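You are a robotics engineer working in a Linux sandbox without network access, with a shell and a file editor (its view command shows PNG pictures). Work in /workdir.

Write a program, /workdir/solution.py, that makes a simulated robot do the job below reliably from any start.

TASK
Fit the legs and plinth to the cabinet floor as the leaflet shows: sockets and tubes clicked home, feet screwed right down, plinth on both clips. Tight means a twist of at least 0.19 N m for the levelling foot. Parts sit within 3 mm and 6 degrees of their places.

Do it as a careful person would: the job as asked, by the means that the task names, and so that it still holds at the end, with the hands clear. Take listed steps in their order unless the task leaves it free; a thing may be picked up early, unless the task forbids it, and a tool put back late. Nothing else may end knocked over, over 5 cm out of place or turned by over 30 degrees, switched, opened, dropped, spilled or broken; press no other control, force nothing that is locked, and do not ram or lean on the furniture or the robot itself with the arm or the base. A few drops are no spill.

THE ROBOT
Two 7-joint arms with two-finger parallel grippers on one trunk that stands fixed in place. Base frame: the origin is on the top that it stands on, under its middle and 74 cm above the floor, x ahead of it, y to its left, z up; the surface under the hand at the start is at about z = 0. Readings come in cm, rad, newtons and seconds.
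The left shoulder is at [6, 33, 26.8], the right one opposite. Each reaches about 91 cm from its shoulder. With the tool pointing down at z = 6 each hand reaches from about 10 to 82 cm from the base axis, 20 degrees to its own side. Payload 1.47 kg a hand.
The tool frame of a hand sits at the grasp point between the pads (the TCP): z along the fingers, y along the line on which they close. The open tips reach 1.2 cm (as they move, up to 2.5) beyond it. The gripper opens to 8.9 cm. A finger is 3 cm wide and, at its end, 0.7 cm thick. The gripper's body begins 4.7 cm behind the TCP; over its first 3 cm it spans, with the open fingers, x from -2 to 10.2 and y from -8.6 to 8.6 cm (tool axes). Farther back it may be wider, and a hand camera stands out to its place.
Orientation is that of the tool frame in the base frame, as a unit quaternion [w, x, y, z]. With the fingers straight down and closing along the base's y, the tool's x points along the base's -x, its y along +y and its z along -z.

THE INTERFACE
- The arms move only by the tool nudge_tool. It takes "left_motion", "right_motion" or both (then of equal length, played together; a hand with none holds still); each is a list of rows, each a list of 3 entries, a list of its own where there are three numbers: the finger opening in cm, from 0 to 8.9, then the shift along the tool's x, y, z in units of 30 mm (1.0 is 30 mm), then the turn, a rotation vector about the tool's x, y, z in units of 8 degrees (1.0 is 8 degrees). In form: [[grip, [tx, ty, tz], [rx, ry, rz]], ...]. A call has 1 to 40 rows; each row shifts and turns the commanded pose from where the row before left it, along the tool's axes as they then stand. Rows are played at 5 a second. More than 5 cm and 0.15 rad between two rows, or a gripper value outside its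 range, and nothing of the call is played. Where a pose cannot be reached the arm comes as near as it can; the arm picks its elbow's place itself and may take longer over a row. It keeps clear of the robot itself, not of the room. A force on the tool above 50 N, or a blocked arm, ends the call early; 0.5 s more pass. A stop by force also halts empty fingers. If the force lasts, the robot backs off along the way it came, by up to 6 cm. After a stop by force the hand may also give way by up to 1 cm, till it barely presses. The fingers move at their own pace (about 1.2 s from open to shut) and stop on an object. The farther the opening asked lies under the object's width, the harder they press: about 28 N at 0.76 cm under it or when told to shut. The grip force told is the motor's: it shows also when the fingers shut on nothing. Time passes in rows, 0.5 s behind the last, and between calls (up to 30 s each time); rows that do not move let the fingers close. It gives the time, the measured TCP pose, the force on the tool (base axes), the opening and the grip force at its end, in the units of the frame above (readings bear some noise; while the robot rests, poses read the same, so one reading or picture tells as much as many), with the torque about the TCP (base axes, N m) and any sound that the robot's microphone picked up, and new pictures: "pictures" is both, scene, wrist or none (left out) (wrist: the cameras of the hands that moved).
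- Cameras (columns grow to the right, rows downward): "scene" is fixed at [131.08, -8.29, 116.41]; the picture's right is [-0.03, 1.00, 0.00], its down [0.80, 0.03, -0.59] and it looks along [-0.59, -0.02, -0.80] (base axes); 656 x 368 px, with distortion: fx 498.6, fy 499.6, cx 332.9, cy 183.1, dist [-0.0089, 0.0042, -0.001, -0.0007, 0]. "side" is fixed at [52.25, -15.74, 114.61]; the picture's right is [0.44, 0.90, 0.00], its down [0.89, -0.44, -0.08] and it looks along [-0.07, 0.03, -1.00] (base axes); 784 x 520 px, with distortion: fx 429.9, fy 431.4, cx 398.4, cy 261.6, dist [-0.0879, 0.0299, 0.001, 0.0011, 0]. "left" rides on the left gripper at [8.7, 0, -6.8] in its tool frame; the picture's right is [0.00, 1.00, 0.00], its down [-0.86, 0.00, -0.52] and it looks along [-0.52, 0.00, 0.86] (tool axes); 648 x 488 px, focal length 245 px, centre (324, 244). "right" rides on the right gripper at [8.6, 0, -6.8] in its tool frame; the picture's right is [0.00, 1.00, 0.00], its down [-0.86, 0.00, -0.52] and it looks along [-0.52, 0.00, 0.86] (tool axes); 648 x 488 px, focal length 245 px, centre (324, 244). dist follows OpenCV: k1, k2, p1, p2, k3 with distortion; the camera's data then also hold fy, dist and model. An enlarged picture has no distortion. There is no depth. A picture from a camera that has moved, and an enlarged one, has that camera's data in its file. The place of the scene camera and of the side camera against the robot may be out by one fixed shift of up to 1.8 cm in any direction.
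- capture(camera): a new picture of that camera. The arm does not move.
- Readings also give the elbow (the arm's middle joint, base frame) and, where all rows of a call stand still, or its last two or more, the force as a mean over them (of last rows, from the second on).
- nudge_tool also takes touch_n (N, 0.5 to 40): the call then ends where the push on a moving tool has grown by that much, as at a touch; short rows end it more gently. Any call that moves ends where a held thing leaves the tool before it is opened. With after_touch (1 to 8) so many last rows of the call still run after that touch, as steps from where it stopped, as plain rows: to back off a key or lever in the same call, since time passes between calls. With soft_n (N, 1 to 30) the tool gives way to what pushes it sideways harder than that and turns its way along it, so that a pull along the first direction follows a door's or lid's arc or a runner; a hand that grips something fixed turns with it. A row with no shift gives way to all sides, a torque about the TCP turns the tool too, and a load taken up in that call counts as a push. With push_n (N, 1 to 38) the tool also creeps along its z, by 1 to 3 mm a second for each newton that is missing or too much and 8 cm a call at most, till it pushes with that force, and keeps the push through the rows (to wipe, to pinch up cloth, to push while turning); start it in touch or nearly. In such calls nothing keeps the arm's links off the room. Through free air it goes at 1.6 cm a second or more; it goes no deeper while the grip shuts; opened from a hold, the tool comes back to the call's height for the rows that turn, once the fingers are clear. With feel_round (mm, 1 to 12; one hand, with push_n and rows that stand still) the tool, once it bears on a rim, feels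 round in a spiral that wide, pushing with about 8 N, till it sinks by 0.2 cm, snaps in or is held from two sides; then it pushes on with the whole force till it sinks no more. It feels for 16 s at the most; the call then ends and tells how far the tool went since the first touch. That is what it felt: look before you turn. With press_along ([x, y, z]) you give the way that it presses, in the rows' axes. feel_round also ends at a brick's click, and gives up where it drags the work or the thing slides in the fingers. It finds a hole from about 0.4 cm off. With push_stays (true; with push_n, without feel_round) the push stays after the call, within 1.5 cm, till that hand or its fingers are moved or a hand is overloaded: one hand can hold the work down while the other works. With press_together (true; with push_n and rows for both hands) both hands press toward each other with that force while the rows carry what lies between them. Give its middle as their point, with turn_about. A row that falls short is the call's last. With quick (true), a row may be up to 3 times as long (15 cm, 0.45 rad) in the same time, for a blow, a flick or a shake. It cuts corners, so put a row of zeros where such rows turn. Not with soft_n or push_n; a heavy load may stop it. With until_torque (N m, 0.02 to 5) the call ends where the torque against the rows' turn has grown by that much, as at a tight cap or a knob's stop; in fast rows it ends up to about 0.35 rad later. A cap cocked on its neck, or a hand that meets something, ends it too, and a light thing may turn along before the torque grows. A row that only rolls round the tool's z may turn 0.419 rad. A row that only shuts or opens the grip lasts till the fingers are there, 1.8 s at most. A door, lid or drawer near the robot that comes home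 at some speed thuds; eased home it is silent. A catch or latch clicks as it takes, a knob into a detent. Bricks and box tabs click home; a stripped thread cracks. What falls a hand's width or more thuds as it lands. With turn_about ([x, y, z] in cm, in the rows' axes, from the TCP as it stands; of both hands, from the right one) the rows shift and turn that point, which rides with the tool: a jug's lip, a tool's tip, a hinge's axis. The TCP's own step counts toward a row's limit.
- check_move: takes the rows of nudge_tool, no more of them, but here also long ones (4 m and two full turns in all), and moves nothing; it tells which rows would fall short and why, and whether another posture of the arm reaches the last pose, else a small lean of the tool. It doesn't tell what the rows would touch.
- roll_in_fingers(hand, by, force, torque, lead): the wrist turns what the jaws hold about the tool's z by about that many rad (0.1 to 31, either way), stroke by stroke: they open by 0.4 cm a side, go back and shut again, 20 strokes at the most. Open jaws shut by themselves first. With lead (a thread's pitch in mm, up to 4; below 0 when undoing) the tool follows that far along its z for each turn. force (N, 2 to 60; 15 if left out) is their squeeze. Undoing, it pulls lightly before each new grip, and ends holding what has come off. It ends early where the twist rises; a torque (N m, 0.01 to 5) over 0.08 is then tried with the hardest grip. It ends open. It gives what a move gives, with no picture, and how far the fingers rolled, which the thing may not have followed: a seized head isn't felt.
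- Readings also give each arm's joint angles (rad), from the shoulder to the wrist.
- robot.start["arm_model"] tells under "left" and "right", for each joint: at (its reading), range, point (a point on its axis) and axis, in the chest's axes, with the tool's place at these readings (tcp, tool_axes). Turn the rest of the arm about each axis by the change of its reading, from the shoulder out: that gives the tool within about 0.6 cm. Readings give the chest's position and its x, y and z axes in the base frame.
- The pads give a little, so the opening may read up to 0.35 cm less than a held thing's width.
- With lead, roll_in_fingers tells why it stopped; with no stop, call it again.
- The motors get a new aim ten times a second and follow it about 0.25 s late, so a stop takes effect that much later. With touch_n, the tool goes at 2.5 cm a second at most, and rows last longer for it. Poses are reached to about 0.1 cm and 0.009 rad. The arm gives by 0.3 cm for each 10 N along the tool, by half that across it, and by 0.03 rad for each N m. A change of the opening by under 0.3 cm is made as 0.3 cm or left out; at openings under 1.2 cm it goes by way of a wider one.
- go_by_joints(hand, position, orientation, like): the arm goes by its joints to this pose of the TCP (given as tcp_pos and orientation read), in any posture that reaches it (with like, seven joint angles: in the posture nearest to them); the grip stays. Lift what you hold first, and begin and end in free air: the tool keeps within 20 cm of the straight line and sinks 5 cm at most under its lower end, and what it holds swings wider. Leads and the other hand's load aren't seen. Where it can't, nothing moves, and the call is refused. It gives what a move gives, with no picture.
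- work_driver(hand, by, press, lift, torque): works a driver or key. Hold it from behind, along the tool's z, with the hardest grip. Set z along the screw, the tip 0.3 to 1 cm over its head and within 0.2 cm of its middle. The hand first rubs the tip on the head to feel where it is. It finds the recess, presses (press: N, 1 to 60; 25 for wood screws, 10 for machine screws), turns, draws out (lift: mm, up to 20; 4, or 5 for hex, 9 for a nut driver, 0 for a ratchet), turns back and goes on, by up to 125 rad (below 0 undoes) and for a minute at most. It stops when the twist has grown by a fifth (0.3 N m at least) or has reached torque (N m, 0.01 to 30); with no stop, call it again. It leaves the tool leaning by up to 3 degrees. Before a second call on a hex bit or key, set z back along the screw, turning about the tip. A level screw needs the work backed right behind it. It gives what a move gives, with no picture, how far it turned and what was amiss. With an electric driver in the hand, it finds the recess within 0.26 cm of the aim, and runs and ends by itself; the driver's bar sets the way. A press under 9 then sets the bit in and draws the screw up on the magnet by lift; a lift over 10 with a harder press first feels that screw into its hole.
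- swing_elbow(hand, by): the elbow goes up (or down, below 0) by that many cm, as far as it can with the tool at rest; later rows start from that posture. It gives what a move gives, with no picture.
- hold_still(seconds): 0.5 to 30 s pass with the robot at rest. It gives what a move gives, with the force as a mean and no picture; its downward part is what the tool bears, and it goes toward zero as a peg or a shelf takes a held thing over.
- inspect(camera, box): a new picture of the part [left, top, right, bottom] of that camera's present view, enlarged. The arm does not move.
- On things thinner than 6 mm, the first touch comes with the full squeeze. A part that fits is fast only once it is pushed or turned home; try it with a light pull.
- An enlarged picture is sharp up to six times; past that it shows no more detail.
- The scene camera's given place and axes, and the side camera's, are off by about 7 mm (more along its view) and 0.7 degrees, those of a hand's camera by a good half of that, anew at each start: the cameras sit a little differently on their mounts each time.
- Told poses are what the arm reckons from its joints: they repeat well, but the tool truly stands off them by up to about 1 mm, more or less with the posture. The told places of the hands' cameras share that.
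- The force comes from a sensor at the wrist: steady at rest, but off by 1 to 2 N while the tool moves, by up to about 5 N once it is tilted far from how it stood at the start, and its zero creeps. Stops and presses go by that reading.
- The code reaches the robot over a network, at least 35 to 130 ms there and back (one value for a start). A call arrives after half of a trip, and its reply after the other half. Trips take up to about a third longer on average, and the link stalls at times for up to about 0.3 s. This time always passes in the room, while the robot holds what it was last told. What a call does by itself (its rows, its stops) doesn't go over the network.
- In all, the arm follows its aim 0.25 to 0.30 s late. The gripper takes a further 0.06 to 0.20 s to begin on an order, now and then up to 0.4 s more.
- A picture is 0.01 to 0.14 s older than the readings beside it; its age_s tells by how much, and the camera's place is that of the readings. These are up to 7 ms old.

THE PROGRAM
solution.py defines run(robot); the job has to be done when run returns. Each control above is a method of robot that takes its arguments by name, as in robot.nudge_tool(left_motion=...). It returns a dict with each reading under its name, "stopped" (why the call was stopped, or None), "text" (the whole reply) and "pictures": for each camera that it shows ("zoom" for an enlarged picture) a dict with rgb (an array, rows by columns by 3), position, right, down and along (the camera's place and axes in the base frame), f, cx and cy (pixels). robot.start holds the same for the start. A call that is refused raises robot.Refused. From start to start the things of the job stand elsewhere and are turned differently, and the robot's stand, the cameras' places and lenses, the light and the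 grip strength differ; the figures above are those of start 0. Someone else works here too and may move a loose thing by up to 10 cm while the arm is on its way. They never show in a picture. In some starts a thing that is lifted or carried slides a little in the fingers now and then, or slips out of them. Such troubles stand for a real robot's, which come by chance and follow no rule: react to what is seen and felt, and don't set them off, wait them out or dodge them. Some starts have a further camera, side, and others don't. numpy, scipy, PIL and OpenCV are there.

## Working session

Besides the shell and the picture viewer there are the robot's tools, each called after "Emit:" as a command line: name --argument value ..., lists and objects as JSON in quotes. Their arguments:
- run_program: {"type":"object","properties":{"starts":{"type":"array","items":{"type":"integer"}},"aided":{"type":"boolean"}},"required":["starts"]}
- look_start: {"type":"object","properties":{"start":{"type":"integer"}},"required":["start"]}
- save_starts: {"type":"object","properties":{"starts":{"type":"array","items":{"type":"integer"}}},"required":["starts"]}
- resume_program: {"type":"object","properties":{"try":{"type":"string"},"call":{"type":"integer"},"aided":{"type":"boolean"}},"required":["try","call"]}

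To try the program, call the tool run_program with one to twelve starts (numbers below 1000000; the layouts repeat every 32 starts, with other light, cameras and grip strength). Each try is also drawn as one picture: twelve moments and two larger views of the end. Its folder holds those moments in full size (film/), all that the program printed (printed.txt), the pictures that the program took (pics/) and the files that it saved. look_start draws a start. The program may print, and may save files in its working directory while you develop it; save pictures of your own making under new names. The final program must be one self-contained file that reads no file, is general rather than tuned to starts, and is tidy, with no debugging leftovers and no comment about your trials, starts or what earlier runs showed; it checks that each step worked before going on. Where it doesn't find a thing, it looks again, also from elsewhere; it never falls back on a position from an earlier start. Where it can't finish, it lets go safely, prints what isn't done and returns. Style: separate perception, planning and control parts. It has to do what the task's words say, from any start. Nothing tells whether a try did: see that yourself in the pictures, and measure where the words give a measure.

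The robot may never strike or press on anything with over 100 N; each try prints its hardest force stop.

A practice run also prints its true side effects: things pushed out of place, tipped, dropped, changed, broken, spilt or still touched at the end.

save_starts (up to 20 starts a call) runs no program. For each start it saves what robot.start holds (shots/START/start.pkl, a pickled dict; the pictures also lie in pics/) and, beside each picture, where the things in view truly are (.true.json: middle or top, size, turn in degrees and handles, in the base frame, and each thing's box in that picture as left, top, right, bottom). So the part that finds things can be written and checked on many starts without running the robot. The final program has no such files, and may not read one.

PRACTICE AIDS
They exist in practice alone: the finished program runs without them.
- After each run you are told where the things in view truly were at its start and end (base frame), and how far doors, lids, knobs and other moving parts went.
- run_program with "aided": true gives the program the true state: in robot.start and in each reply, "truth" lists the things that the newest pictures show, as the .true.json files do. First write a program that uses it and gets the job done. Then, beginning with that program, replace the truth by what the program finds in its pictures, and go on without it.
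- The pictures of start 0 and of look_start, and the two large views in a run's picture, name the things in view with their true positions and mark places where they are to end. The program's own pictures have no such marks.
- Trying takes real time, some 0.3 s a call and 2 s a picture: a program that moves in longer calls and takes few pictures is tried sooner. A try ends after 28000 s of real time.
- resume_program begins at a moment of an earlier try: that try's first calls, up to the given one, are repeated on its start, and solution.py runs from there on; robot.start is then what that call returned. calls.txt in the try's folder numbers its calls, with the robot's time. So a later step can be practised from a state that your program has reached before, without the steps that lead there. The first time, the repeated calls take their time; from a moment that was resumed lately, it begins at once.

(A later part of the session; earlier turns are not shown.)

```bash
cd /workdir && cat src/p2b.py src/p2c.py
```

```text
def hidden_by(thing, points, eye, margin):
    """Which points the thing, grown by the margin, hides from the eye."""
    rays, reach = unit(eye - points), thing.shape.reach + max(margin, 0)
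    along = np.einsum("ij,ij->i", thing.centre - points, rays)
    aside = np.linalg.norm(points + along[:, None] * rays - thing.centre, axis=1)
    first, last = np.maximum(along - reach, 0.12), np.minimum(along + reach, np.linalg.norm(eye - points, axis=1))
    near = np.flatnonzero((aside < reach) & (first < last))
    steps = np.linspace(first[near], last[near], int(14 + 2 * reach)).T
    hidden = np.zeros(len(points), bool)
    if len(near):
        hidden[near] = thing.depth(points[near, None] + steps[..., None] * rays[near, None], True).min(axis=1) < margin
    return hidden


def visible_edges(thing, view, others):
    """Points on the thing's edges that the view shows, and the edges' directions."""
    eye, spacing = view.pose[:3, 3], 0.2 + thing.shape.reach / 40
    edges = [piece.edges(apply(inverse(thing.pose), eye), min(spacing, 0.3 * piece.half.max()))
             for piece in thing.shape.pieces]
    points, along = (np.vstack(column) for column in zip(*edges))
    points, along = apply(thing.pose, points), along @ thing.pose[:3, :3].T
    seen = np.flatnonzero(view.shows(points))
    for cover, margin in [(thing, -0.02)] + [(other, 0.1) for other in others]:
        seen = seen[~hidden_by(cover, points[seen], eye, margin)]
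    return points[seen], along[seen]


STEPS = 16      # samples to each side of an edge


def edge_profiles(thing, view, others, freedoms, reach):
    """For each visible edge point: the contrast across the edge within `reach`, in STEPS steps to
    each side, and by how many steps each freedom shifts the edge."""
    points, along = visible_edges(thing, view, others)
    if not len(points):
        return np.zeros((0, 2 * STEPS + 1)), np.zeros((0, len(freedoms)))
    pixels, depths = view.project(points)
    tangents = unit(view.project(points + 0.01 * along)[0] - pixels)
    normals = tangents[:, ::-1] * (1, -1)
    step = np.maximum(reach * view.focal / depths / STEPS, 0.25)[:, None]
    line = pixels[:, None] + (np.arange(-STEPS, STEPS + 1) * step)[..., None] * normals[:, None]
    across, beside = (np.maximum(step, 1) * normals)[:, None], (1.5 * np.maximum(step, 1) * tangents)[:, None]
    outer, inner = (sum(sample(view.features, line + side * across + k * beside) for k in (-1, 0, 1)) / 3
                    for side in (1, -1))
    change = (outer - inner) * (1, 1.5, 0.7)
    change[..., 0] /= 0.25 + (outer[..., 0] + inner[..., 0]) / 2
    contrast = np.linalg.norm(change, axis=2)
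    contrast *= (sample(view.open_sight, line + 3 * across) * sample(view.open_sight, line - 3 * across)) > 0.99
    moved = points + 0.01 * (freedoms[:, None, :3] + np.cross(freedoms[:, None, 3:], points - thing.centre))
    return contrast, (100 * (view.project(moved)[0] - pixels) * normals / step).sum(axis=2).T


def best_step(merit, shifts, spread, rng):
    """Search at random, ever more narrowly, for the move that puts most edges on contrast."""
    best, rows = np.zeros(shifts.shape[1]), np.arange(len(merit))
    padded = np.pad(merit, ((0, 0), (1, 1)), constant_values=np.median(merit))
    for narrowing in (1, 0.45, 0.2, 0.08):
        tries = np.vstack([best, best + narrowing * spread * rng.uniform(-1, 1, (60 * len(best), len(best)))])
        columns = np.clip(np.round(tries @ shifts.T).astype(int) + STEPS + 1, 0, 2 * STEPS + 2)
        best = tries[np.argmax(padded[rows, columns].sum(axis=1))]
    return best


def ridges(contrast):
    """Where each profile of contrast has a peak, and the peak's place to a fraction of a step."""
    left, middle, right = contrast[:, :-2], contrast[:, 1:-1], contrast[:, 2:]
    peak = (middle > left) & (middle >= right) & (left > 0) & (right > 0) & (middle > 0.06)
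    peak &= middle > 0.6 * ndimage.maximum_filter1d(contrast, STEPS // 2 + 1)[:, 1:-1]
    places = np.arange(1 - STEPS, STEPS) + (right - left) / np.maximum(4 * middle - 2 * left - 2 * right, 1e-6)
    return np.where(peak, places, 1e3)


def fit_edges(thing, views, others, freedoms, reach):
    """Move the thing by up to about `reach` so that its edges lie on those in the views.

    A freedom is a shift and a turn about the thing's middle (six numbers). Gives the moved thing
    and the share of its edges that were found.
    """
    rng, found = np.random.default_rng(0), 0.0
    for span in [reach * share for share in (1, 0.7, 0.4) if reach * share > 0.25] + [0.25, 0.2]:
        profiles = [edge_profiles(thing, view, others, freedoms, span) for view in views]
        contrast, shifts = (np.vstack(column) for column in zip(*profiles))
        if len(contrast) < 30:
            return thing, 0.0
        few = slice(None, None, len(contrast) // 400 + 1)
        move = best_step(contrast[few] / (contrast[few] + 0.2), shifts[few], 0.8 * span, rng)
        places = ridges(contrast)
        for _ in range(4):
            apart = places - (shifts @ move)[:, None]
            miss = apart[np.arange(len(apart)), np.abs(apart).argmin(axis=1)]
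            weighted = shifts.T * np.exp(-(miss / 3) ** 2)
            move += np.linalg.solve(weighted @ shifts + np.eye(len(move)) * (STEPS / span) ** 2, weighted @ miss)
        twist = move @ freedoms
        spin = Rotation.from_rotvec(twist[3:]).as_matrix()
        thing = Thing(thing.shape, pose(thing.centre + twist[:3], spin) @ pose(-thing.centre) @ thing.pose)
        found = np.mean(np.abs(miss) < 4)
    return thing, found


def freedoms_of(shape, shifts, turns=()):
    """Shifts along and turns about these axes, the turns scaled to move the shape's ends by about 1 cm."""
    return np.array([np.r_[axis, 0, 0, 0] for axis in shifts] + [np.r_[0, 0, 0, axis / shape.reach] for axis in turns])


def fit_resting(thing, views, others, reach):
    """Fit a thing that can only slide and turn on its support."""
    spins_unseen = thing.shape.symmetry == 0 and abs(thing.pose[2, 2]) > 0.99
    return fit_edges(thing, views, others, freedoms_of(thing.shape, (X, Y), () if spins_unseen else (Z,)), reach)


def fit_held(thing, tool, view, others):
    """Fit a thing that may have slid or turned between the fingers; small differences are put down to noise."""
    def best(guesses, reach):
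        fits = [fit_edges(Thing(shape, guess), [view], others, freedoms, reach) for guess in guesses]
        return max(fits, key=lambda fit: fit[1])

    shape, axes, pinch = thing.shape, tool[:3, :3].T, tool @ pose(1.2 * Z)
    steady = fit_edges(thing, [view], others, freedoms_of(shape, 0.2 * axes), 0.2)[1]
    turns = [axes[1]] + [thing.pose[:3, 2]] * (shape in (SOCKET, CLIP))
    freedoms = freedoms_of(shape, axes * [[1], [0.3], [1]], turns)
    seen = best(pinch @ turn(Y, rad([0, 7, -7, 15, -15, 25, -25])) @ inverse(pinch) @ thing.pose, 1.2)[0]
    in_depth = pose(np.outer([0, -0.3, 0.3, -0.6, 0.6], unit(seen.centre - view.pose[:3, 3])))
    seen, share = best([thing.pose, *in_depth @ seen.pose], 0.4)
    moved = np.linalg.norm(apply(seen.pose, shape.vertices) - apply(thing.pose, shape.vertices), axis=1).max()
    print("   found steady %.2f free %.2f moved %.2f" % (steady, share, moved))  #DBG
    return (seen, share) if moved > 0.25 and share > steady + 0.1 else (thing, steady)


def tell_ends(tube, views, others):
    """A tube clicks in only with its tapered end. Gives its pose as it is and end for end, and how well each fits."""
    ways = [tube.pose, tube.pose @ pose(2 * TUBE.centre) @ turn(X, np.pi)]
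    return ways, np.array([[fit_resting(Thing(TUBE, way), [view], others, 0.4)[1] for way in ways] for view in views])


CELL, LAYER = 0.33, 0.5     # the grain of the survey's maps, across and upward


@lru_cache(maxsize=None)
def marks(shape, rest):
    """Points just inside and just outside a shape that lies at the origin."""
    thing, rng, off = Thing(shape, shape.lying(rest)), np.random.default_rng(0), 0.5 + shape.reach / 25
    corners = apply(thing.pose, shape.vertices)
    low, high = corners.min(axis=0) - 2 * off, corners.max(axis=0) + 2 * off
    points = rng.uniform((*low[:2], shape.band[0]), (*high[:2], min(shape.band[1], high[2] - 2 * off)), (60000, 3))
    depth = thing.depth(points, hollow=shape is CLIP)
    outside = points[(depth > off) & (depth < 2 * off)][:600]
    beside = ~hidden_by(thing, outside, 1e3 * Z, 0.3) & ~hidden_by(thing, outside, -1e3 * Z, 0.3)
    return points[(depth < -0.15) & (depth > -off)][:90], outside[beside][:90]


def has_gone(thing, view, others):
    """Whether the view shows bare table where the thing should be."""
    points = apply(thing.pose @ inverse(thing.shape.lying(0)), marks(thing.shape, 0)[0])
    points = points[view.shows(points)]
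    for other in others:
        points = points[~hidden_by(other, points, view.pose[:3, 3], 0.2)]
    return len(points) > 40 and sample(view.likeness["any"], view.project(points)[0][None]).mean() < 0.55


def overlap(a, b):
    """How deep two things reach into each other."""
    if np.linalg.norm(a.centre - b.centre) > a.shape.reach + b.shape.reach:
        return 0.0
    return -min(p.depth(apply(q.pose, np.vstack([q.shape.skin, q.shape.centre]))).min() for p, q in ((a, b), (b, a)))


class Survey:
    """What several views together show of a rectangle of the table, given in some frame."""

    def __init__(self, views, frame, low, high):
        self.views, self.frame = views, frame @ pose([*low, 0])
        self.size = tuple((np.subtract(high, low) / CELL).astype(int).tolist())
        self.covers, self.layers = [], {}

    def allow_for(self, things):
        """Note things that hide what is behind them."""
        self.covers, self.layers = list(things), {}

    def layer(self, colour, number):
        """A map of how well the views agree that there is something of this colour at one height."""
        if (colour, number) not in self.layers:
            height, votes, weights = number * LAYER, 0.25, 0.5
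            columns, rows = np.meshgrid(*(CELL * np.arange(n, dtype=np.float32) for n in self.size), sparse=True)
            for view in self.views:
                T, eye = inverse(view.pose) @ self.frame, apply(inverse(self.frame), view.pose[:3, 3]).tolist()
                lens = np.c_[view.focal * np.eye(3, 2), [*view.middle, 1]]
                warp = lens @ np.c_[CELL * T[:3, :2], apply(T, height * Z)]
                like, weight = (cv2.warpPerspective(image, warp, self.size, flags=cv2.WARP_INVERSE_MAP | cv2.INTER_LINEAR)
                                for image in (view.likeness[colour], view.open_sight))
                for thing in self.covers:
                    corners = apply(inverse(self.frame) @ thing.pose, thing.shape.vertices)
                    if corners[:, 2].max() > height:
                        stretch = (eye[2] - height) / np.clip(eye[2] - corners[:, 2:], 2, eye[2] - height)
                        blank_hull(weight, (eye + (corners - eye) * stretch)[:, :2] / CELL)
                far = ((columns - eye[0]) ** 2 + (rows - eye[1]) ** 2 + eye[2] ** 2) / 45 ** 2
                weight /= np.maximum(far * far, 1)
                votes, weights = votes + weight * like, weights + weight
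            self.layers[colour, number] = (votes / weights) ** 3
        return self.layers[colour, number]

    def mean_at(self, colour, points, beyond):
        """A map of the mean agreement at these offsets from each cell; off the map it is `beyond`."""
        total = np.zeros(self.size[::-1], np.float32)
        for x, y, number in np.round(points / (CELL, CELL, LAYER)).astype(int):
            to, source = ((slice(max(b, 0), min(b, 0) or None), slice(max(a, 0), min(a, 0) or None))
                          for a, b in ((-x, -y), (x, y)))
            total[to] += self.layer(colour, number)[source] - beyond
        return total / len(points) + beyond

    def candidates(self, shape, rest, floor):
        """The places where the shape may lie with this lean, the likeliest first."""
        inside, outside = marks(shape, rest)
        full_turn = 2 * np.pi / (1 if rest % 180 else shape.symmetry or np.inf)
        spins = raised(turn(Z, spaced(0, full_turn, 0.8 / shape.reach + 0.02)), floor)
        best, best_spin = np.zeros(self.size[::-1], np.float32), np.zeros(self.size[::-1], int)
        for number, spin in enumerate(spins):
            score = (self.mean_at(shape.colour, apply(spin, inside), 0)
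                     - self.mean_at(shape.colour, apply(spin, outside), 1))
            best_spin[score > best] = number
            best = np.maximum(best, score)
        peaks = np.argwhere((best == ndimage.maximum_filter(best, 9)) & (best > 0.2))
        for y, x in sorted(peaks, key=lambda cell: -best[tuple(cell)]):
            yield Thing(shape, self.frame @ pose([x * CELL, y * CELL, 0]) @ spins[best_spin[y, x]] @ shape.lying(rest))

    def refine(self, thing, others):
        """Fit the thing to the nearest views; gives it and the share of its edges found."""
        middle = thing.centre[None]
        views = sorted((view for view in self.views if view.shows(middle)[0]),
                       key=lambda view: np.linalg.norm(view.pose[:3, 3] - middle)
                       + 50 * any(hidden_by(cover, middle, view.pose[:3, 3], 0)[0] for cover in self.covers))
        return fit_resting(thing, views[:6], others, 0.3 + thing.shape.reach / 14)

    def find(self, wanted, known, floors=(0.0,)):
        """As many of the wanted shapes (a list with repeats) as the views show among the known things."""
        def is_free(thing, things):
            return all(overlap(thing, other) < 0.5 for other in things)

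        guesses = []
        for shape, floor in itertools.product(dict.fromkeys(wanted), floors):
            for rest in shape.rests:
                free = (thing for thing in self.candidates(shape, rest, floor) if is_free(thing, known))
                guesses += itertools.islice(free, 6 + len(wanted))
        guesses += [Thing(PLINTH, thing.pose @ turn(Z, np.pi)) for thing in guesses if thing.shape is PLINTH]
        guesses, missing, found = [self.refine(thing, known) for thing in guesses], list(wanted), []
        for thing, share in sorted(guesses, key=lambda guess: -guess[1]):
            if share > 0.35 and thing.shape in missing and is_free(thing, known + found):
                thing, share = self.refine(thing, known + found)
                print("   found", thing.shape.name, thing.centre.round(1), round(np.degrees(lean(thing.pose))), round(share, 2)) if share < 0.7 else 0  #DBG
                if share > 0.5:
                    found.append(thing)
                    missing.remove(thing.shape)
        return found
```

```bash
cd /workdir && cat src/p3a.py src/p3b.py
```

```text
# ======================================================================================
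# Planning
# ======================================================================================

class Kinematics:
    """One arm: joints that turn about z and y by turns. Planned postures keep the elbow up."""

    def __init__(self, model, chest):
        points, axes = np.array(model["point"]) + chest, unit(np.array(model["axis"], float))
        self.low, self.high = np.array(model["range"]).T
        T, origins, signs = np.eye(4), [], []
        for point, axis, reading in zip(points, axes, model["at"]):
            origins.append(apply(T, point))
            signs.append(np.sign((T[:3, :3] @ axis).sum()))
            T = T @ pose(point) @ turn(axis, -reading) @ pose(-point)
        tool = T @ pose(np.array(model["tcp"]) + chest, np.array(model["tool_axes"]).T)
        self.signs, self.shoulder = np.array(signs), origins[1]
        self.upper_arm, self.forearm = origins[3] - origins[1], origins[5] - origins[3]
        self.hand, self.tool_turn = tool[:3, 3] - origins[5], turn(Z, heading(tool))

    def frames(self, joints):
        """The poses of the upper arm, the forearm, the wrist and the tool."""
        q = np.moveaxis(np.asarray(joints) * self.signs, -1, 0)
        upper = pose(self.shoulder) @ turn(Z, q[0]) @ turn(Y, q[1])
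        fore = upper @ turn(Z, q[2]) @ pose(self.upper_arm) @ turn(Y, q[3])
        wrist = fore @ pose(self.forearm) @ turn(Z, q[4]) @ turn(Y, q[5])
        return upper, fore, wrist, wrist @ pose(self.hand) @ turn(Z, q[6]) @ self.tool_turn

    def solve(self, tools, spare=0.15):
        """Joint angles for a stack of tool poses, and which of them leave the joints `spare` rad of travel."""
        a, b = np.linalg.norm(self.upper_arm), np.linalg.norm(self.forearm)
        bend_a, bend_b = (np.arctan2(v[0], v[2]) for v in (self.upper_arm, self.forearm))
        wanted = tools @ self.tool_turn.T
        wrist = tools[:, :3, 3] - self.hand[2] * tools[:, :3, 2] - self.shoulder
        for _ in range(14):
            out, span = np.hypot(wrist[:, 0], wrist[:, 1]), np.linalg.norm(wrist, axis=1)
            elbow = np.arccos(np.clip((span ** 2 - a * a - b * b) / (2 * a * b), -1, 1))
            q1 = np.arctan2(wrist[:, 1], wrist[:, 0])
            q2 = np.arctan2(out, wrist[:, 2]) - np.arctan2(b * np.sin(elbow), a + b * np.cos(elbow)) - bend_a
            q4 = elbow + bend_a - bend_b
            fore = turn(Z, q1) @ turn(Y, q2 + q4)
            rest = np.swapaxes(fore, 1, 2) @ wanted
            q5, q6 = np.arctan2(rest[:, 1, 2], rest[:, 0, 2]), lean(rest)
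            miss = tools[:, :3, 3] - self.shoulder - apply(fore @ turn(Z, q5) @ turn(Y, q6), self.hand) - wrist
            wrist = wrist + 0.8 * miss
        q7 = np.arctan2(rest[:, 2, 1], -rest[:, 2, 0])
        joints = np.column_stack([q1, q2, 0 * q1, q4, q5, q6, q7]) * self.signs
        within = np.all((joints > self.low + spare) & (joints < self.high - spare), axis=1)
        return joints, within & (np.linalg.norm(miss, axis=1) < 0.1) & (np.minimum(elbow, q6) > 0.17 + spare)

    def balls(self, joints):
        """The balls round the upper arm, the forearm and the wrist."""
        return [carry(T, b) for T, b in zip(self.frames(joints), (UPPER_ARM_BALLS, FOREARM_BALLS, WRIST_BALLS))]


PLENTY = 1.5    # clearances above this are not told apart


def clearance(balls, things):
    """The least gap between sets of balls (..., n, 4) and the things or the table, which counts fourfold."""
    flat = balls.reshape(-1, 4)
    gaps = np.minimum(4 * (flat[:, 2] - flat[:, 3]), PLENTY)
    for thing in things:
        offset = flat[:, :3] - thing.centre
        near = np.flatnonzero(np.einsum("ij,ij->i", offset, offset) < (thing.shape.reach + PLENTY + flat[:, 3]) ** 2)
        if len(near):
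            gaps[near] = np.minimum(gaps[near], thing.depth(flat[near, :3]) - flat[near, 3])
    return gaps.reshape(balls.shape[:-1]).min(axis=-1)


def ball_gap(a, b):
    apart = np.linalg.norm(a[..., :, None, :3] - b[..., None, :, :3], axis=-1)
    return (apart - a[..., :, None, 3] - b[..., None, :, 3]).min(axis=(-1, -2))


class Space:
    """The room that one arm has among the given things and the other arm."""

    def __init__(self, kinematics, things, other_arm):
        self.kinematics, self.things, self.other_arm = kinematics, things, other_arm

    def room_at(self, joints, hand, tools=None):
        """The clearance of the arm and of the balls `hand` (in the tool frame) in these postures."""
        upper, fore, wrist = self.kinematics.balls(joints)
        tools = self.kinematics.frames(joints)[-1] if tools is None else tools
        room = clearance(np.concatenate([upper, fore, wrist, carry(tools, hand)], axis=1), self.things)
        bulk = np.concatenate([wrist, carry(tools, hand[::-4])], axis=1)
        apart = ball_gap(np.concatenate([upper, fore, bulk], axis=1), self.other_arm) - 3
        return np.minimum.reduce([room, apart, ball_gap(bulk, upper)])

    def check(self, tools, hand):
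        """Joint angles and clearance for tool poses of any array shape; out of reach is -PLENTY."""
        flat = tools.reshape(-1, 4, 4)
        joints, reachable = self.kinematics.solve(flat)
        room = np.full(len(flat), -PLENTY)
        if reachable.any():
            room[reachable] = self.room_at(joints[reachable], hand, flat[reachable])
        return joints.reshape(tools.shape[:-2] + (7,)), room.reshape(tools.shape[:-2])

    def swing_is_clear(self, start, goal, hand, margin):
        """Whether the arm can go straight by its joints; near its ends it may be as tight as they are."""
        count = int(np.abs(goal - start).max() / 0.05) + 8
        path = np.linspace(start, goal, count)
        room = self.room_at(path, hand)
        tools = self.kinematics.frames(path)[-1]
        corners, heights = apply(tools, 5 * np.eye(3)), (carry(tools, hand) @ (0, 0, 1, -1)).min(axis=1)
        gone = [np.linalg.norm(corners - corners[end], axis=2).max(axis=1) for end in (0, -1)]
        needed = np.minimum(room[0] + 0.12 * gone[0], room[-1] + 0.12 * gone[1]) - 0.15
        return np.all(room >= np.minimum(needed, margin)) and heights.min() > min(heights[0], heights[-1], 6) - 0.5

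    def stopovers(self, start, goal, hand, margin):
        """Clear postures that a way between two others may pass: above them, and out over the table."""
        ends = np.array([start, goal])
        tools = self.kinematics.frames(ends)[-1]
        lifted = raised(tools[:, None], np.array([4, 8, 13, 19, 26]))
        spots = grid([32, 42], np.sign(self.kinematics.shoulder[1]) * np.array([0, 20]), [30])
        outward = pose(spots, tools[:, None, :3, :3])
        postures, reachable = self.kinematics.solve(np.concatenate([lifted, outward], axis=1).reshape(-1, 4, 4))
        folded = np.vstack([ends - (0, back, 0, 0, 0, 0, 0) for back in (0.25, 0.5)])
        postures = np.vstack([postures[reachable], folded[folded[:, 1] > -1.3]])
        return postures[self.room_at(postures, hand) > min(margin, self.room_at(ends, hand).min())]

    def route(self, start, goal, hand):
        """Postures to pass on the shortest clear way from start to goal, or None."""
        if self.swing_is_clear(start, goal, hand, 1.2):
            return [goal]
        for margin in (1.2, 0.5):
            nodes = np.vstack([start, goal, self.stopovers(start, goal, hand, margin)])
            steps = np.abs(nodes[:, None] - nodes)
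            lengths = 0.5 + steps.max(axis=2) + 0.2 * steps.sum(axis=2)
            clear = lru_cache(maxsize=None)(lambda a, b: self.swing_is_clear(nodes[a], nodes[b], hand, margin))
            while (onward := dijkstra(lengths, indices=1, return_predecessors=True)[1])[0] >= 0:
                way = [0]
                while way[-1] != 1 and clear(way[-1], onward[way[-1]]):
                    way.append(onward[way[-1]])
                if way[-1] == 1:
                    return list(nodes[way[1:]])
                lengths[way[-1], onward[way[-1]]] = lengths[onward[way[-1]], way[-1]] = 0
        return None


def viewpoints(space, camera, joints, target, count, span, aside=0):
    """Up to `count` postures from which the camera sees the target from well spread directions.

    With `aside`, the camera looks that many degrees to the left and right of the target by turns.
    """
    choices = np.arange(0, 360, 20), [12, 20, 28], [0, -40, 40, -80, 80, 180], np.unique([-aside, aside])
    around, slant, roll, pan = (rad(angles).ravel() for angles in np.meshgrid(*choices))
    eyes = (pose(target) @ turn(Z, around) @ turn(Y, slant) @ pose(span * Z) @ turn(Z, roll - np.pi / 2)
            @ turn(Y, pan) @ turn(X, np.pi - rad(10)))
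    postures, room = space.check(eyes @ inverse(camera), hand_balls(FULL_OPEN))
    merit = np.where(room > 1.2, -0.05 * np.abs(roll), -np.inf)
    chosen, sights = [], eyes[:, :3, 3] / span
    spread = 0.3 * slant - 0.05 * np.abs(postures - joints).max(axis=1)
    while len(chosen) < count and np.isfinite(merit).any():
        chosen.append(np.argmax(merit + spread + np.sign(pan) * (-1) ** (len(chosen) // 2)))
        merit[chosen[-1]] = -np.inf
        spread = np.linalg.norm(sights[:, None] - sights[chosen], axis=2).min(axis=1)
    tours = [postures[list(order)] for order in itertools.permutations(chosen)]
    return list(min(tours, key=lambda t: np.abs(np.diff(np.vstack([joints, t]), axis=0)).max(axis=1, initial=0).sum()))


def nearest_posture(space, joints, tools, hand):
    """Of these tool poses, the index and posture of a clear one that takes little movement."""
    postures, room = space.check(np.stack([tools, raised(tools, -2.0)]), hand)
    effort = np.abs(postures[0] - joints).sum(axis=1) - 4 * room[0] + 10 * np.maximum(np.abs(postures[0, :, 6]) - 2.4, 0)
    effort[(room[0] < 0.1) | (room[1] <= -PLENTY)] = np.inf
    if not np.isfinite(effort).any():
        raise Setback("there is no room for the hand")
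    return effort.argmin(), postures[0, effort.argmin()]


BACK_OFF = 5.0              # from the grasp up to where the hand looks at the part
STEEPEST = rad(62)          # the most that the tool leans from pointing down


@dataclass
class Transfer:
    """How a thing is taken and where it is put."""
    merit: float
    hand: str
    grasp: np.ndarray       # the tool's pose in the thing's frame
    width: float
    opening: float
    target: np.ndarray


def tilt(tools):
    return np.pi - lean(tools)


def backed_off(tools, length=BACK_OFF):
    """Tool poses drawn back along the steepest way that lies in the plane of the fingers."""
    closing = tools[..., :3, 1]
    return pose(length * unit(Z - closing[..., 2:] * closing)) @ tools


def look_alikes(shape, poses, step=15):
    """These poses of a shape and those, turned about its axis, that serve as well."""
    spins = turn(Z, rad(np.arange(0, 360, 360 / shape.symmetry if shape.symmetry else step)))
    return (np.reshape(poses, (-1, 1, 4, 4)) @ spins).reshape(-1, 4, 4)


def nearest_alike(thing, target):
    """The pose that serves as the target and takes the least turning of the thing."""
    alikes = look_alikes(thing.shape, target, step=0.5)
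    return alikes[np.argmax(np.einsum("nij,ij->n", alikes[:, :3, :3], thing.pose[:3, :3]))]


@lru_cache(maxsize=None)
def grasps_of(shape, hold):
    """The width of a pinch, the tool poses in the shape's frame that make it and touch nothing else,
    and for each how much of the pads' width has hold of the thing (0 to 1)."""
    number, height, depth = hold
    piece = shape.pieces[number]
    width = 2 * piece.half[1]
    spin, pitch, _ = rad(grid(np.arange(0, 360, 10 if piece.round else 180), np.arange(-180, 180, 7.5), [0])).T
    grasps = pose(height * Z) @ turn(Z, spin) @ DOWN @ turn(Y, pitch) @ pose((depth - tip_reach(width)) * Z)
    balls = carry(grasps, hand_balls(width))
    gaps = [other.depth(balls[..., :3]) - balls[..., 3] + 0.2 * (other is piece) for other in shape.pieces]
    axis = apply(inverse(grasps), np.outer(spaced(*piece.z, 0.05), Z))
    pinched = np.mean((np.abs(axis[..., 0]) < 1.5) & (axis[..., 2] < tip_reach(width) - 0.1), axis=1)
    firmness = np.minimum(pinched * max(piece.half[2] / 1.5, 1), 1)
    good = (np.min(gaps, axis=(0, 2)) > 0.15) & (firmness > 0.3)
    return width, grasps[good], firmness[good]


def room_to_take(space, tools, width):
    """For each tool pose: the posture, the clearance on the way in, and the opening that gives it."""
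    joints, room = space.check(np.stack([tools, backed_off(tools)]), PALM_BALLS)
    room, opening = room.min(axis=0), np.zeros(len(tools))
    good = np.flatnonzero(room > 0)
    if len(good):
        way_in, slacks = np.stack([tools[good], backed_off(tools[good], 3.5)]), np.array([1.0, 0.5, 0.25])
        rooms = [np.minimum(clearance(carry(way_in, hand_balls(width + 2 * slack)), space.things).min(axis=0), slack)
                 for slack in slacks]
        shut = clearance(carry(tools[good], hand_balls(width)), [])
        room[good] = np.minimum.reduce([room[good], np.max(rooms, axis=0), shut])
        opening[good] = width + 2 * slacks[np.argmax(rooms, axis=0)]
    return joints[0], room, opening


def room_to_put(space, tools, width, stroke):
    """For each tool pose: the posture, and the clearance on the way down by `stroke` and out again."""
    joints, room = space.check(raised(tools[:, None], np.array([0, stroke / 2, stroke])), hand_balls(width + 0.8))
    return joints[:, 0], room.min(axis=1)


def worth(room):
    return np.where(room > 0.12, np.minimum(room, 0.45) + 0.2 * np.minimum(room, 1), -np.inf)


def plan_put(space, joints, held, width, targets, stroke):
    """Of the target poses for a thing in the hand, the one that is easiest to put it in, or None."""
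    tools = targets @ inverse(held)
    ends, room = room_to_put(space, tools, width, stroke)
    merits = worth(room + 0.1) - 0.2 * tilt(tools) - 0.1 * np.abs(ends - joints).max(axis=1)
    return targets[merits.argmax()] if np.isfinite(merits.max()) else None


def plan_transfer(spaces, thing, targets, stroke):
    """The best way for either hand to bring the thing to one of the target poses, or None."""
    shape, best, ideal = thing.shape, Transfer(-1e9, *[None] * 5), 1.5 * worth(PLENTY)
    start = thing.pose
    for hold, (hand, space) in itertools.product(shape.holds, spaces.items()):
        width, grasps, firmness = grasps_of(shape, hold)
        tilts = np.arccos(np.clip(-grasps[:, :3, 2] @ targets[:, 2, :3].T, -1, 1))
        put_costs = np.where(tilts < STEEPEST, 0.12 * (tilts + tilts ** 2), np.inf)
        put_costs += 0.1 * np.maximum(grasps[:, :3, 0] @ targets[:, 2, :3].T, 0)    # a camera on top sees less
        costs = 0.3 * (1 - firmness) + 0.15 * tilt(start @ grasps) ** 2 + 0.3 * np.abs(grasps[:, :3, 1] @ start[2, :3])
        bounds = np.where(tilt(start @ grasps) < STEEPEST, ideal - costs - put_costs.min(axis=1), -np.inf)
        for batch in np.array_split(np.argsort(-bounds), 16):
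            batch = batch[bounds[batch] > best.merit + 0.04]
            if not len(batch):
                break
            postures, rooms, openings = room_to_take(space, start @ grasps[batch], width)
            hopes = bounds[batch] - worth(PLENTY) + worth(rooms)
            for n in np.argsort(-hopes)[:8]:
                allowed = np.flatnonzero(np.isfinite(put_costs[batch[n]]))
                if hopes[n] > best.merit + 0.02:
                    ends, room = room_to_put(space, targets[allowed] @ grasps[batch[n]], width, stroke)
                    merits = (worth(rooms[n]) + 0.5 * worth(room) - costs[batch[n]] - put_costs[batch[n], allowed]
                              - 0.01 * np.abs(ends - postures[n]).sum(axis=1))
                    if merits.max() > best.merit:
                        best = Transfer(merits.max(), hand, grasps[batch[n]], width, openings[n],
                                        targets[allowed[merits.argmax()]])
                        best.dbg = (hold, "%.2f %.2f" % (rooms[n], room[merits.argmax()]))  #DBG
    return best if best.hand else None


def free_spots(panel, things, near):
    """A few places, on the panel or beside it, where a part can be set down: roomy ones near a point first."""
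    beside = [grid([-24, -28, 24, 28], np.arange(-6, 25, 3), [0]), grid(np.arange(-21, 22, 3), [23, 27], [0])]
    spots = apply(panel, np.vstack([grid([0], [-1.5], [PANEL_TOP]), *beside]))
    room = np.min([thing.depth(spots + 2.5 * Z) for thing in things if thing.shape is not PANEL], axis=0)
    merit = np.where(room > 6.5, np.minimum(room, 11) - 0.08 * np.linalg.norm(spots - near, axis=1), -np.inf)
    chosen = []
    while len(chosen) < 4 and np.isfinite(merit).any():
        chosen.append(spots[merit.argmax()])
        merit[np.linalg.norm(spots - chosen[-1], axis=1) < 12] = -np.inf
    return chosen


def resting_poses(shape, rest, spot):
    """For each of twelve headings, the poses in which a shape can lie at a spot with this lean."""
    return pose(spot) @ turn(Z, rad(np.arange(0, 360, 30)))[:, None] @ look_alikes(shape, shape.lying(rest), 10)


def plan_staging(spaces, thing, spots, serves):
    """A transfer that sets the thing down in the open, upright if possible, in a pose that `serves`; or None."""
    for rest, spot in itertools.product(thing.shape.rests, spots):
        headings = list(resting_poses(thing.shape, rest, spot))
        if not rest:
            headings = [np.array(headings)[:, 0]]
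        while headings and (transfer := plan_transfer(spaces, thing, np.vstack(headings), BACK_OFF)):
            if serves(Thing(thing.shape, transfer.target)):
                return transfer
            headings = [poses for poses in headings if not np.isclose(poses, transfer.target).all(axis=(1, 2)).any()]
    return None
```

```bash
cd /workdir && cat src/p4a.py src/dbg.py
```

```text
# ======================================================================================
# Control
# ======================================================================================

STILL = [0.0, 0.0, 0.0]
PARKING = {"left": pose([28, 52, 36]) @ turn(Z, rad(220)) @ DOWN, "right": pose([38, -42, 38]) @ turn(Z, rad(165)) @ DOWN}


class Arm:
    """One arm with its gripper and camera. `readings` is shared with the other arm."""

    def __init__(self, robot, hand, readings):
        self.robot, self.hand, self.readings = robot, hand, readings
        self.kinematics = Kinematics(readings["arm_model"][hand], np.array(readings["chest position"]))
        self.parked = self.kinematics.solve(PARKING[hand][None])[0][0]
        self.first_view = View(readings["pictures"][hand], None, self.gap, None)
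        self.camera = Camera(inverse(self.tool) @ self.first_view.told)
        self.asked_gap, self.clicks = FULL_OPEN, 0
        self.load, self.held, self.width = None, None, 0.0     # the thing held, its pose in the tool frame, its width

    @property
    def tool(self):
        quaternion = np.roll(self.readings[f"{self.hand}_orientation"], -1)
        return pose(self.readings[f"{self.hand}_tcp_pos"], Rotation.from_quat(quaternion).as_matrix())

    @property
    def joints(self):
        return np.array(self.readings[f"{self.hand}_joint angles"])

    @property
    def gap(self):
        return round(float(np.clip(self.readings[f"{self.hand}_finger_gap"], 0, FULL_OPEN)), 1)

    def outline(self):
        """The balls round the hand and what it holds, in the tool frame."""
        load = [as_balls(apply(self.held, self.load.shape.skin))] if self.load else []
        return np.vstack(load + [hand_balls(self.gap)])

    def body(self, joints):
        """The balls round the whole arm in a posture."""
        hand = np.vstack([(0, -4, 0, 3), (0, 4, 0, 3), knuckle_balls(FULL_OPEN), PALM_BALLS[-10:]])
        return np.vstack([*self.kinematics.balls(joints), carry(self.kinematics.frames(joints)[-1], hand)])

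    def call(self, control, **arguments):
        try:
            reply = getattr(self.robot, control)(**arguments)
        except self.robot.Refused as refusal:
            DBG.say('   > REFUSED', control, refusal)  #DBG
            raise Refusal(f"the robot refused {control}: {refusal}") from refusal
        self.readings.update(reply)
        self.clicks += reply["text"].count("snap")
        DBG.call(self, control, arguments, reply)  #DBG
        if self.load:
            self.load.pose = self.tool @ self.held
            if self.gap < self.width - 0.55:
                name, self.load = self.load.shape.name, None
                raise Setback(f"the {name} has left the fingers")
        return reply

    def play(self, rows, **options):
        return self.call("nudge_tool", **{f"{self.hand}_motion": rows}, **options)

    def is_at(self, goal, within):
        return distance(self.tool, goal) < within and np.linalg.norm(rotation_between(self.tool, goal)) < within / 5

    def rows_to(self, goal, step):
        """Rows of at most `step` cm that lead straight to a tool pose."""
        shift, spin = apply(inverse(self.tool), goal[:3, 3]), rotation_between(self.tool, goal)
        count = min(int(max(np.linalg.norm(shift) / step, np.linalg.norm(spin) / 0.1)) + 1, 40)
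        return [[self.asked_gap, (Rotation.from_rotvec(-spin * n / count).apply(shift) / count / 3).tolist(),
                 (np.degrees(spin) / count / 8).tolist()] for n in range(count)]

    def move(self, goal, step=2.0, touch=None):
        """Go straight to a tool pose. With `touch`, stop at that force and tell whether it was met."""
        for _ in range(3):
            stopped = self.play(self.rows_to(goal, step), **({"touch_n": touch} if touch else {}))["stopped"]
            if "left the tool" in (stopped or "") and not self.load:    # only the fingertips came off a rim
                stopped = None
            if stopped and touch:
                return True
            if self.is_at(goal, 0.6):
                return False
            if stopped:
                break
        raise Setback(f"the {self.hand} hand fell short of its goal ({stopped or 'out of reach'})")

    def settle(self, goal):
        """Go straight to a tool pose, and correct what the arm falls short of it."""
        for _ in range(3):
            if not self.is_at(goal, 0.04):
                self.move(goal)

    def swing(self, joints, splits=3):
        """Go to a posture by the joints; a swing that is too wide for the robot is made in halves."""
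        goal = self.kinematics.frames(joints)[-1]
        try:
            reply = self.call("go_by_joints", hand=self.hand, position=goal[:3, 3].tolist(), like=joints.tolist(),
                              orientation=np.roll(Rotation.from_matrix(goal[:3, :3]).as_quat(), 1).tolist())
        except Refusal:
            if not splits:
                raise
            self.swing((self.joints + joints) / 2, splits - 1)
            return self.swing(joints, splits - 1)
        if not self.is_at(goal, 1.0):
            self.wait(1.0)
            raise Setback(f"the {self.hand} arm stopped on its way ({reply['stopped']})")

    def wait(self, seconds):
        self.call("hold_still", seconds=seconds)

    def set_gap(self, gap):
        gap = float(min(gap, FULL_OPEN))
        if abs(gap - self.asked_gap) > 0.05:
            detour = [[gap - 0.7 * np.sign(gap - 5), STILL, STILL]] * (abs(gap - self.asked_gap) < 0.35)
            self.asked_gap = gap
            self.play(detour + [[gap, STILL, STILL]])

    def grasp(self, thing, held, width):
        self.set_gap(max(width - 1.0, 0) if width > 2.5 else 0)
        if not -0.5 < self.gap - width < 0.25:
            raise Setback(f"the fingers shut to {self.gap} cm on the {thing.shape.name}")
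        self.load, self.held, self.width = thing, held, width

    def release(self):
        self.load = None
        self.set_gap(self.width + 0.8)

    def push(self, force, **options):
        """Push straight down with this force; gives the robot's report."""
        down = (-self.tool[2, :3]).tolist()
        return self.play([[self.asked_gap, STILL, STILL]] * 12, push_n=force, press_along=down, **options)["text"]

    def roll(self, angle, **options):
        count = int(abs(angle) / 0.4) + 1
        return self.play([[self.asked_gap, STILL, [0.0, 0.0, float(np.degrees(angle)) / count / 8]]] * count, **options)

    def look(self, other, points=None):
        """A view from the hand's camera, enlarged round the points if some are given."""
        if points is None:
            picture = self.call("capture", camera=self.hand)["pictures"][self.hand]
        else:
            lens, local = self.first_view, apply(inverse(self.tool @ self.camera.told @ self.camera.error), points)
            pixels = local[:, :2] / np.maximum(local[:, 2:], 1) * lens.focal + lens.middle
            box = np.r_[np.clip(pixels.min(axis=0) - 25, 0, lens.size - 60), np.clip(pixels.max(axis=0) + 25, 60, lens.size)]
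            picture = self.call("inspect", camera=self.hand, box=box.astype(int).tolist())["pictures"]["zoom"]
        arms = np.vstack([other.body(other.joints), self.kinematics.balls(self.joints)[0]])
        return DBG.view(View(picture, self.camera, self.gap, arms), self, picture)  #DBG
        return View(picture, self.camera, self.gap, arms)


import pickle, os, sys, time, builtins
class Debug:
    def __init__(s): s.n=0; s.views=[]; s.fits=[]; s.t=0; s.truth=None; s.f=None; s.notes=[]; s.tiles=[]
    def say(s,*a):
        if s.f is None: s.f=open('dbg.txt','w')
        builtins.print('%d t%.0f'%(s.n,s.t),*a,file=s.f,flush=True)
    def call(s,arm,control,k,r):
        s.n+=1; s.t=r.get('t',s.t)
        if r.get('truth'): s.truth=r['truth']
        if control in('capture','inspect'): return
        ex=[l for l in r['text'].split('\n') if not l.startswith(('left_','right_','left j','right j','t:','chest','stopped'))]
        if ex or (r['stopped'] and not('touch_n' in k and 'as much as was asked' in r['stopped'])): s.say('   >',control,(r['stopped'] or '').split('; the commanded')[0].split('hand): ')[-1][:200],' | '.join(ex)[:300])
        if control=='go_by_joints' and np.abs(arm.joints-k['like']).max()>.35: s.say('   > DEV',np.round(k['like'],2),arm.joints)
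    def view(s,v,arm,P):
        v.index=len(s.views); s.views.append(dict(P={k:x for k,x in P.items() if k!='rgb'},jpg=cv2.imencode('.jpg',P['rgb'],[cv2.IMWRITE_JPEG_QUALITY,97,cv2.IMWRITE_JPEG_SAMPLING_FACTOR,cv2.IMWRITE_JPEG_SAMPLING_FACTOR_444])[1],hand=arm.hand,gap=v.gap,arms=v.arms,tool=arm.tool,joints=arm.joints,truth=s.truth,call=s.n)); return v
    def pack(s,T): return [(t.shape.name,t.pose.copy()) for t in T]
    def near(s,t):
        c=[x for x in s.truth or [] if t.shape.name in x['name'].replace('plinth clip','clip') and 'centre' in x]
        if not c: return ''
        x=min(c,key=lambda x:np.linalg.norm(x['centre']-t.centre)); return 'true%s tilt %s'%((x['centre']-t.centre).round(2),x['tilt'])
    def fit(s,tag,v,a,b,share,others,tool=None):
        R=np.eye(3) if tool is None else tool[:3,:3]
        s.fits.append(dict(tag=tag,view=v.index,a=s.pack([a])[0],b=s.pack([b])[0],share=share,others=s.pack(others)))
        s.say(' ',tag,'#%d'%(len(s.fits)-1),'%.2f'%share,((b.centre-a.centre)@R).round(2),np.degrees(a.pose[:3,:3]@rotation_between(a.pose,b.pose)@R).round(1),s.near(b))
    def world(s,F): s.say('world',len(F.loose()),'missing',[m.name for m in F.missing],'views',len(s.views))
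    def state(s,F):
        return dict(things=s.pack(F.things),panels=F.panels,studied=[i for i,t in enumerate(F.things) if t in F.studied],missing=[m.name for m in F.missing],placed={(k[0].name,k[1]):F.things.index(t) for k,t in F.placed.items()},to_do=[(a.name,b) for a,b in F.to_do],cams={h:vars(a.camera) for h,a in F.arms.items()},gaps={h:a.asked_gap for h,a in F.arms.items()})
    def checkpoint(s,F):
        s.say('CHECKPOINT',F.to_do[0][0].name); s.__dict__.setdefault('cps',{})[s.n]=pickle.loads(pickle.dumps(s.state(F)))
    def prepare(s,robot,r):
        if r['t']>5: r['pictures']={h:robot.capture(camera=h)['pictures'][h] for h in HANDS}
    def resume(s,F):
        if F.arms['left'].readings['t']<5: return
        d,n=open('/workdir/tmp/resume.txt').read().split(); st=pickle.load(open('/workdir/runs/%s/dbg.pkl'%d,'rb'))['cps'][int(n)]; s.n=int(n)+2
        s.restore(F,st); F.survey=lambda:None
    def restore(s,F,st):
        SH={x.name:x for x in globals().values() if isinstance(x,Shape)}
        F.things=[Thing(SH[a],b) for a,b in st['things']]; F.panels=st['panels']; F.studied=[F.things[i] for i in st.get('studied',[])]; F.missing=[SH[m] for m in st['missing']]
        F.placed={(SH[k[0]],k[1]):F.things[i] for k,i in st['placed'].items()}; F.to_do=[(SH[a],b) for a,b in st['to_do']]
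        for h,a in F.arms.items(): vars(a.camera).update(st['cams'][h]); a.asked_gap=st['gaps'][h]
    def end(s,F):
        s.say('END'); pickle.dump(dict(views=s.views,fits=s.fits,cps=s.__dict__.get('cps',{}),end=s.state(F)),open('dbg.pkl','wb'))
DBG=Debug()
def print(*a):
    DBG.say(*a)
    if not str(a[0]).startswith(('cal','   found')): builtins.print(*a)
```

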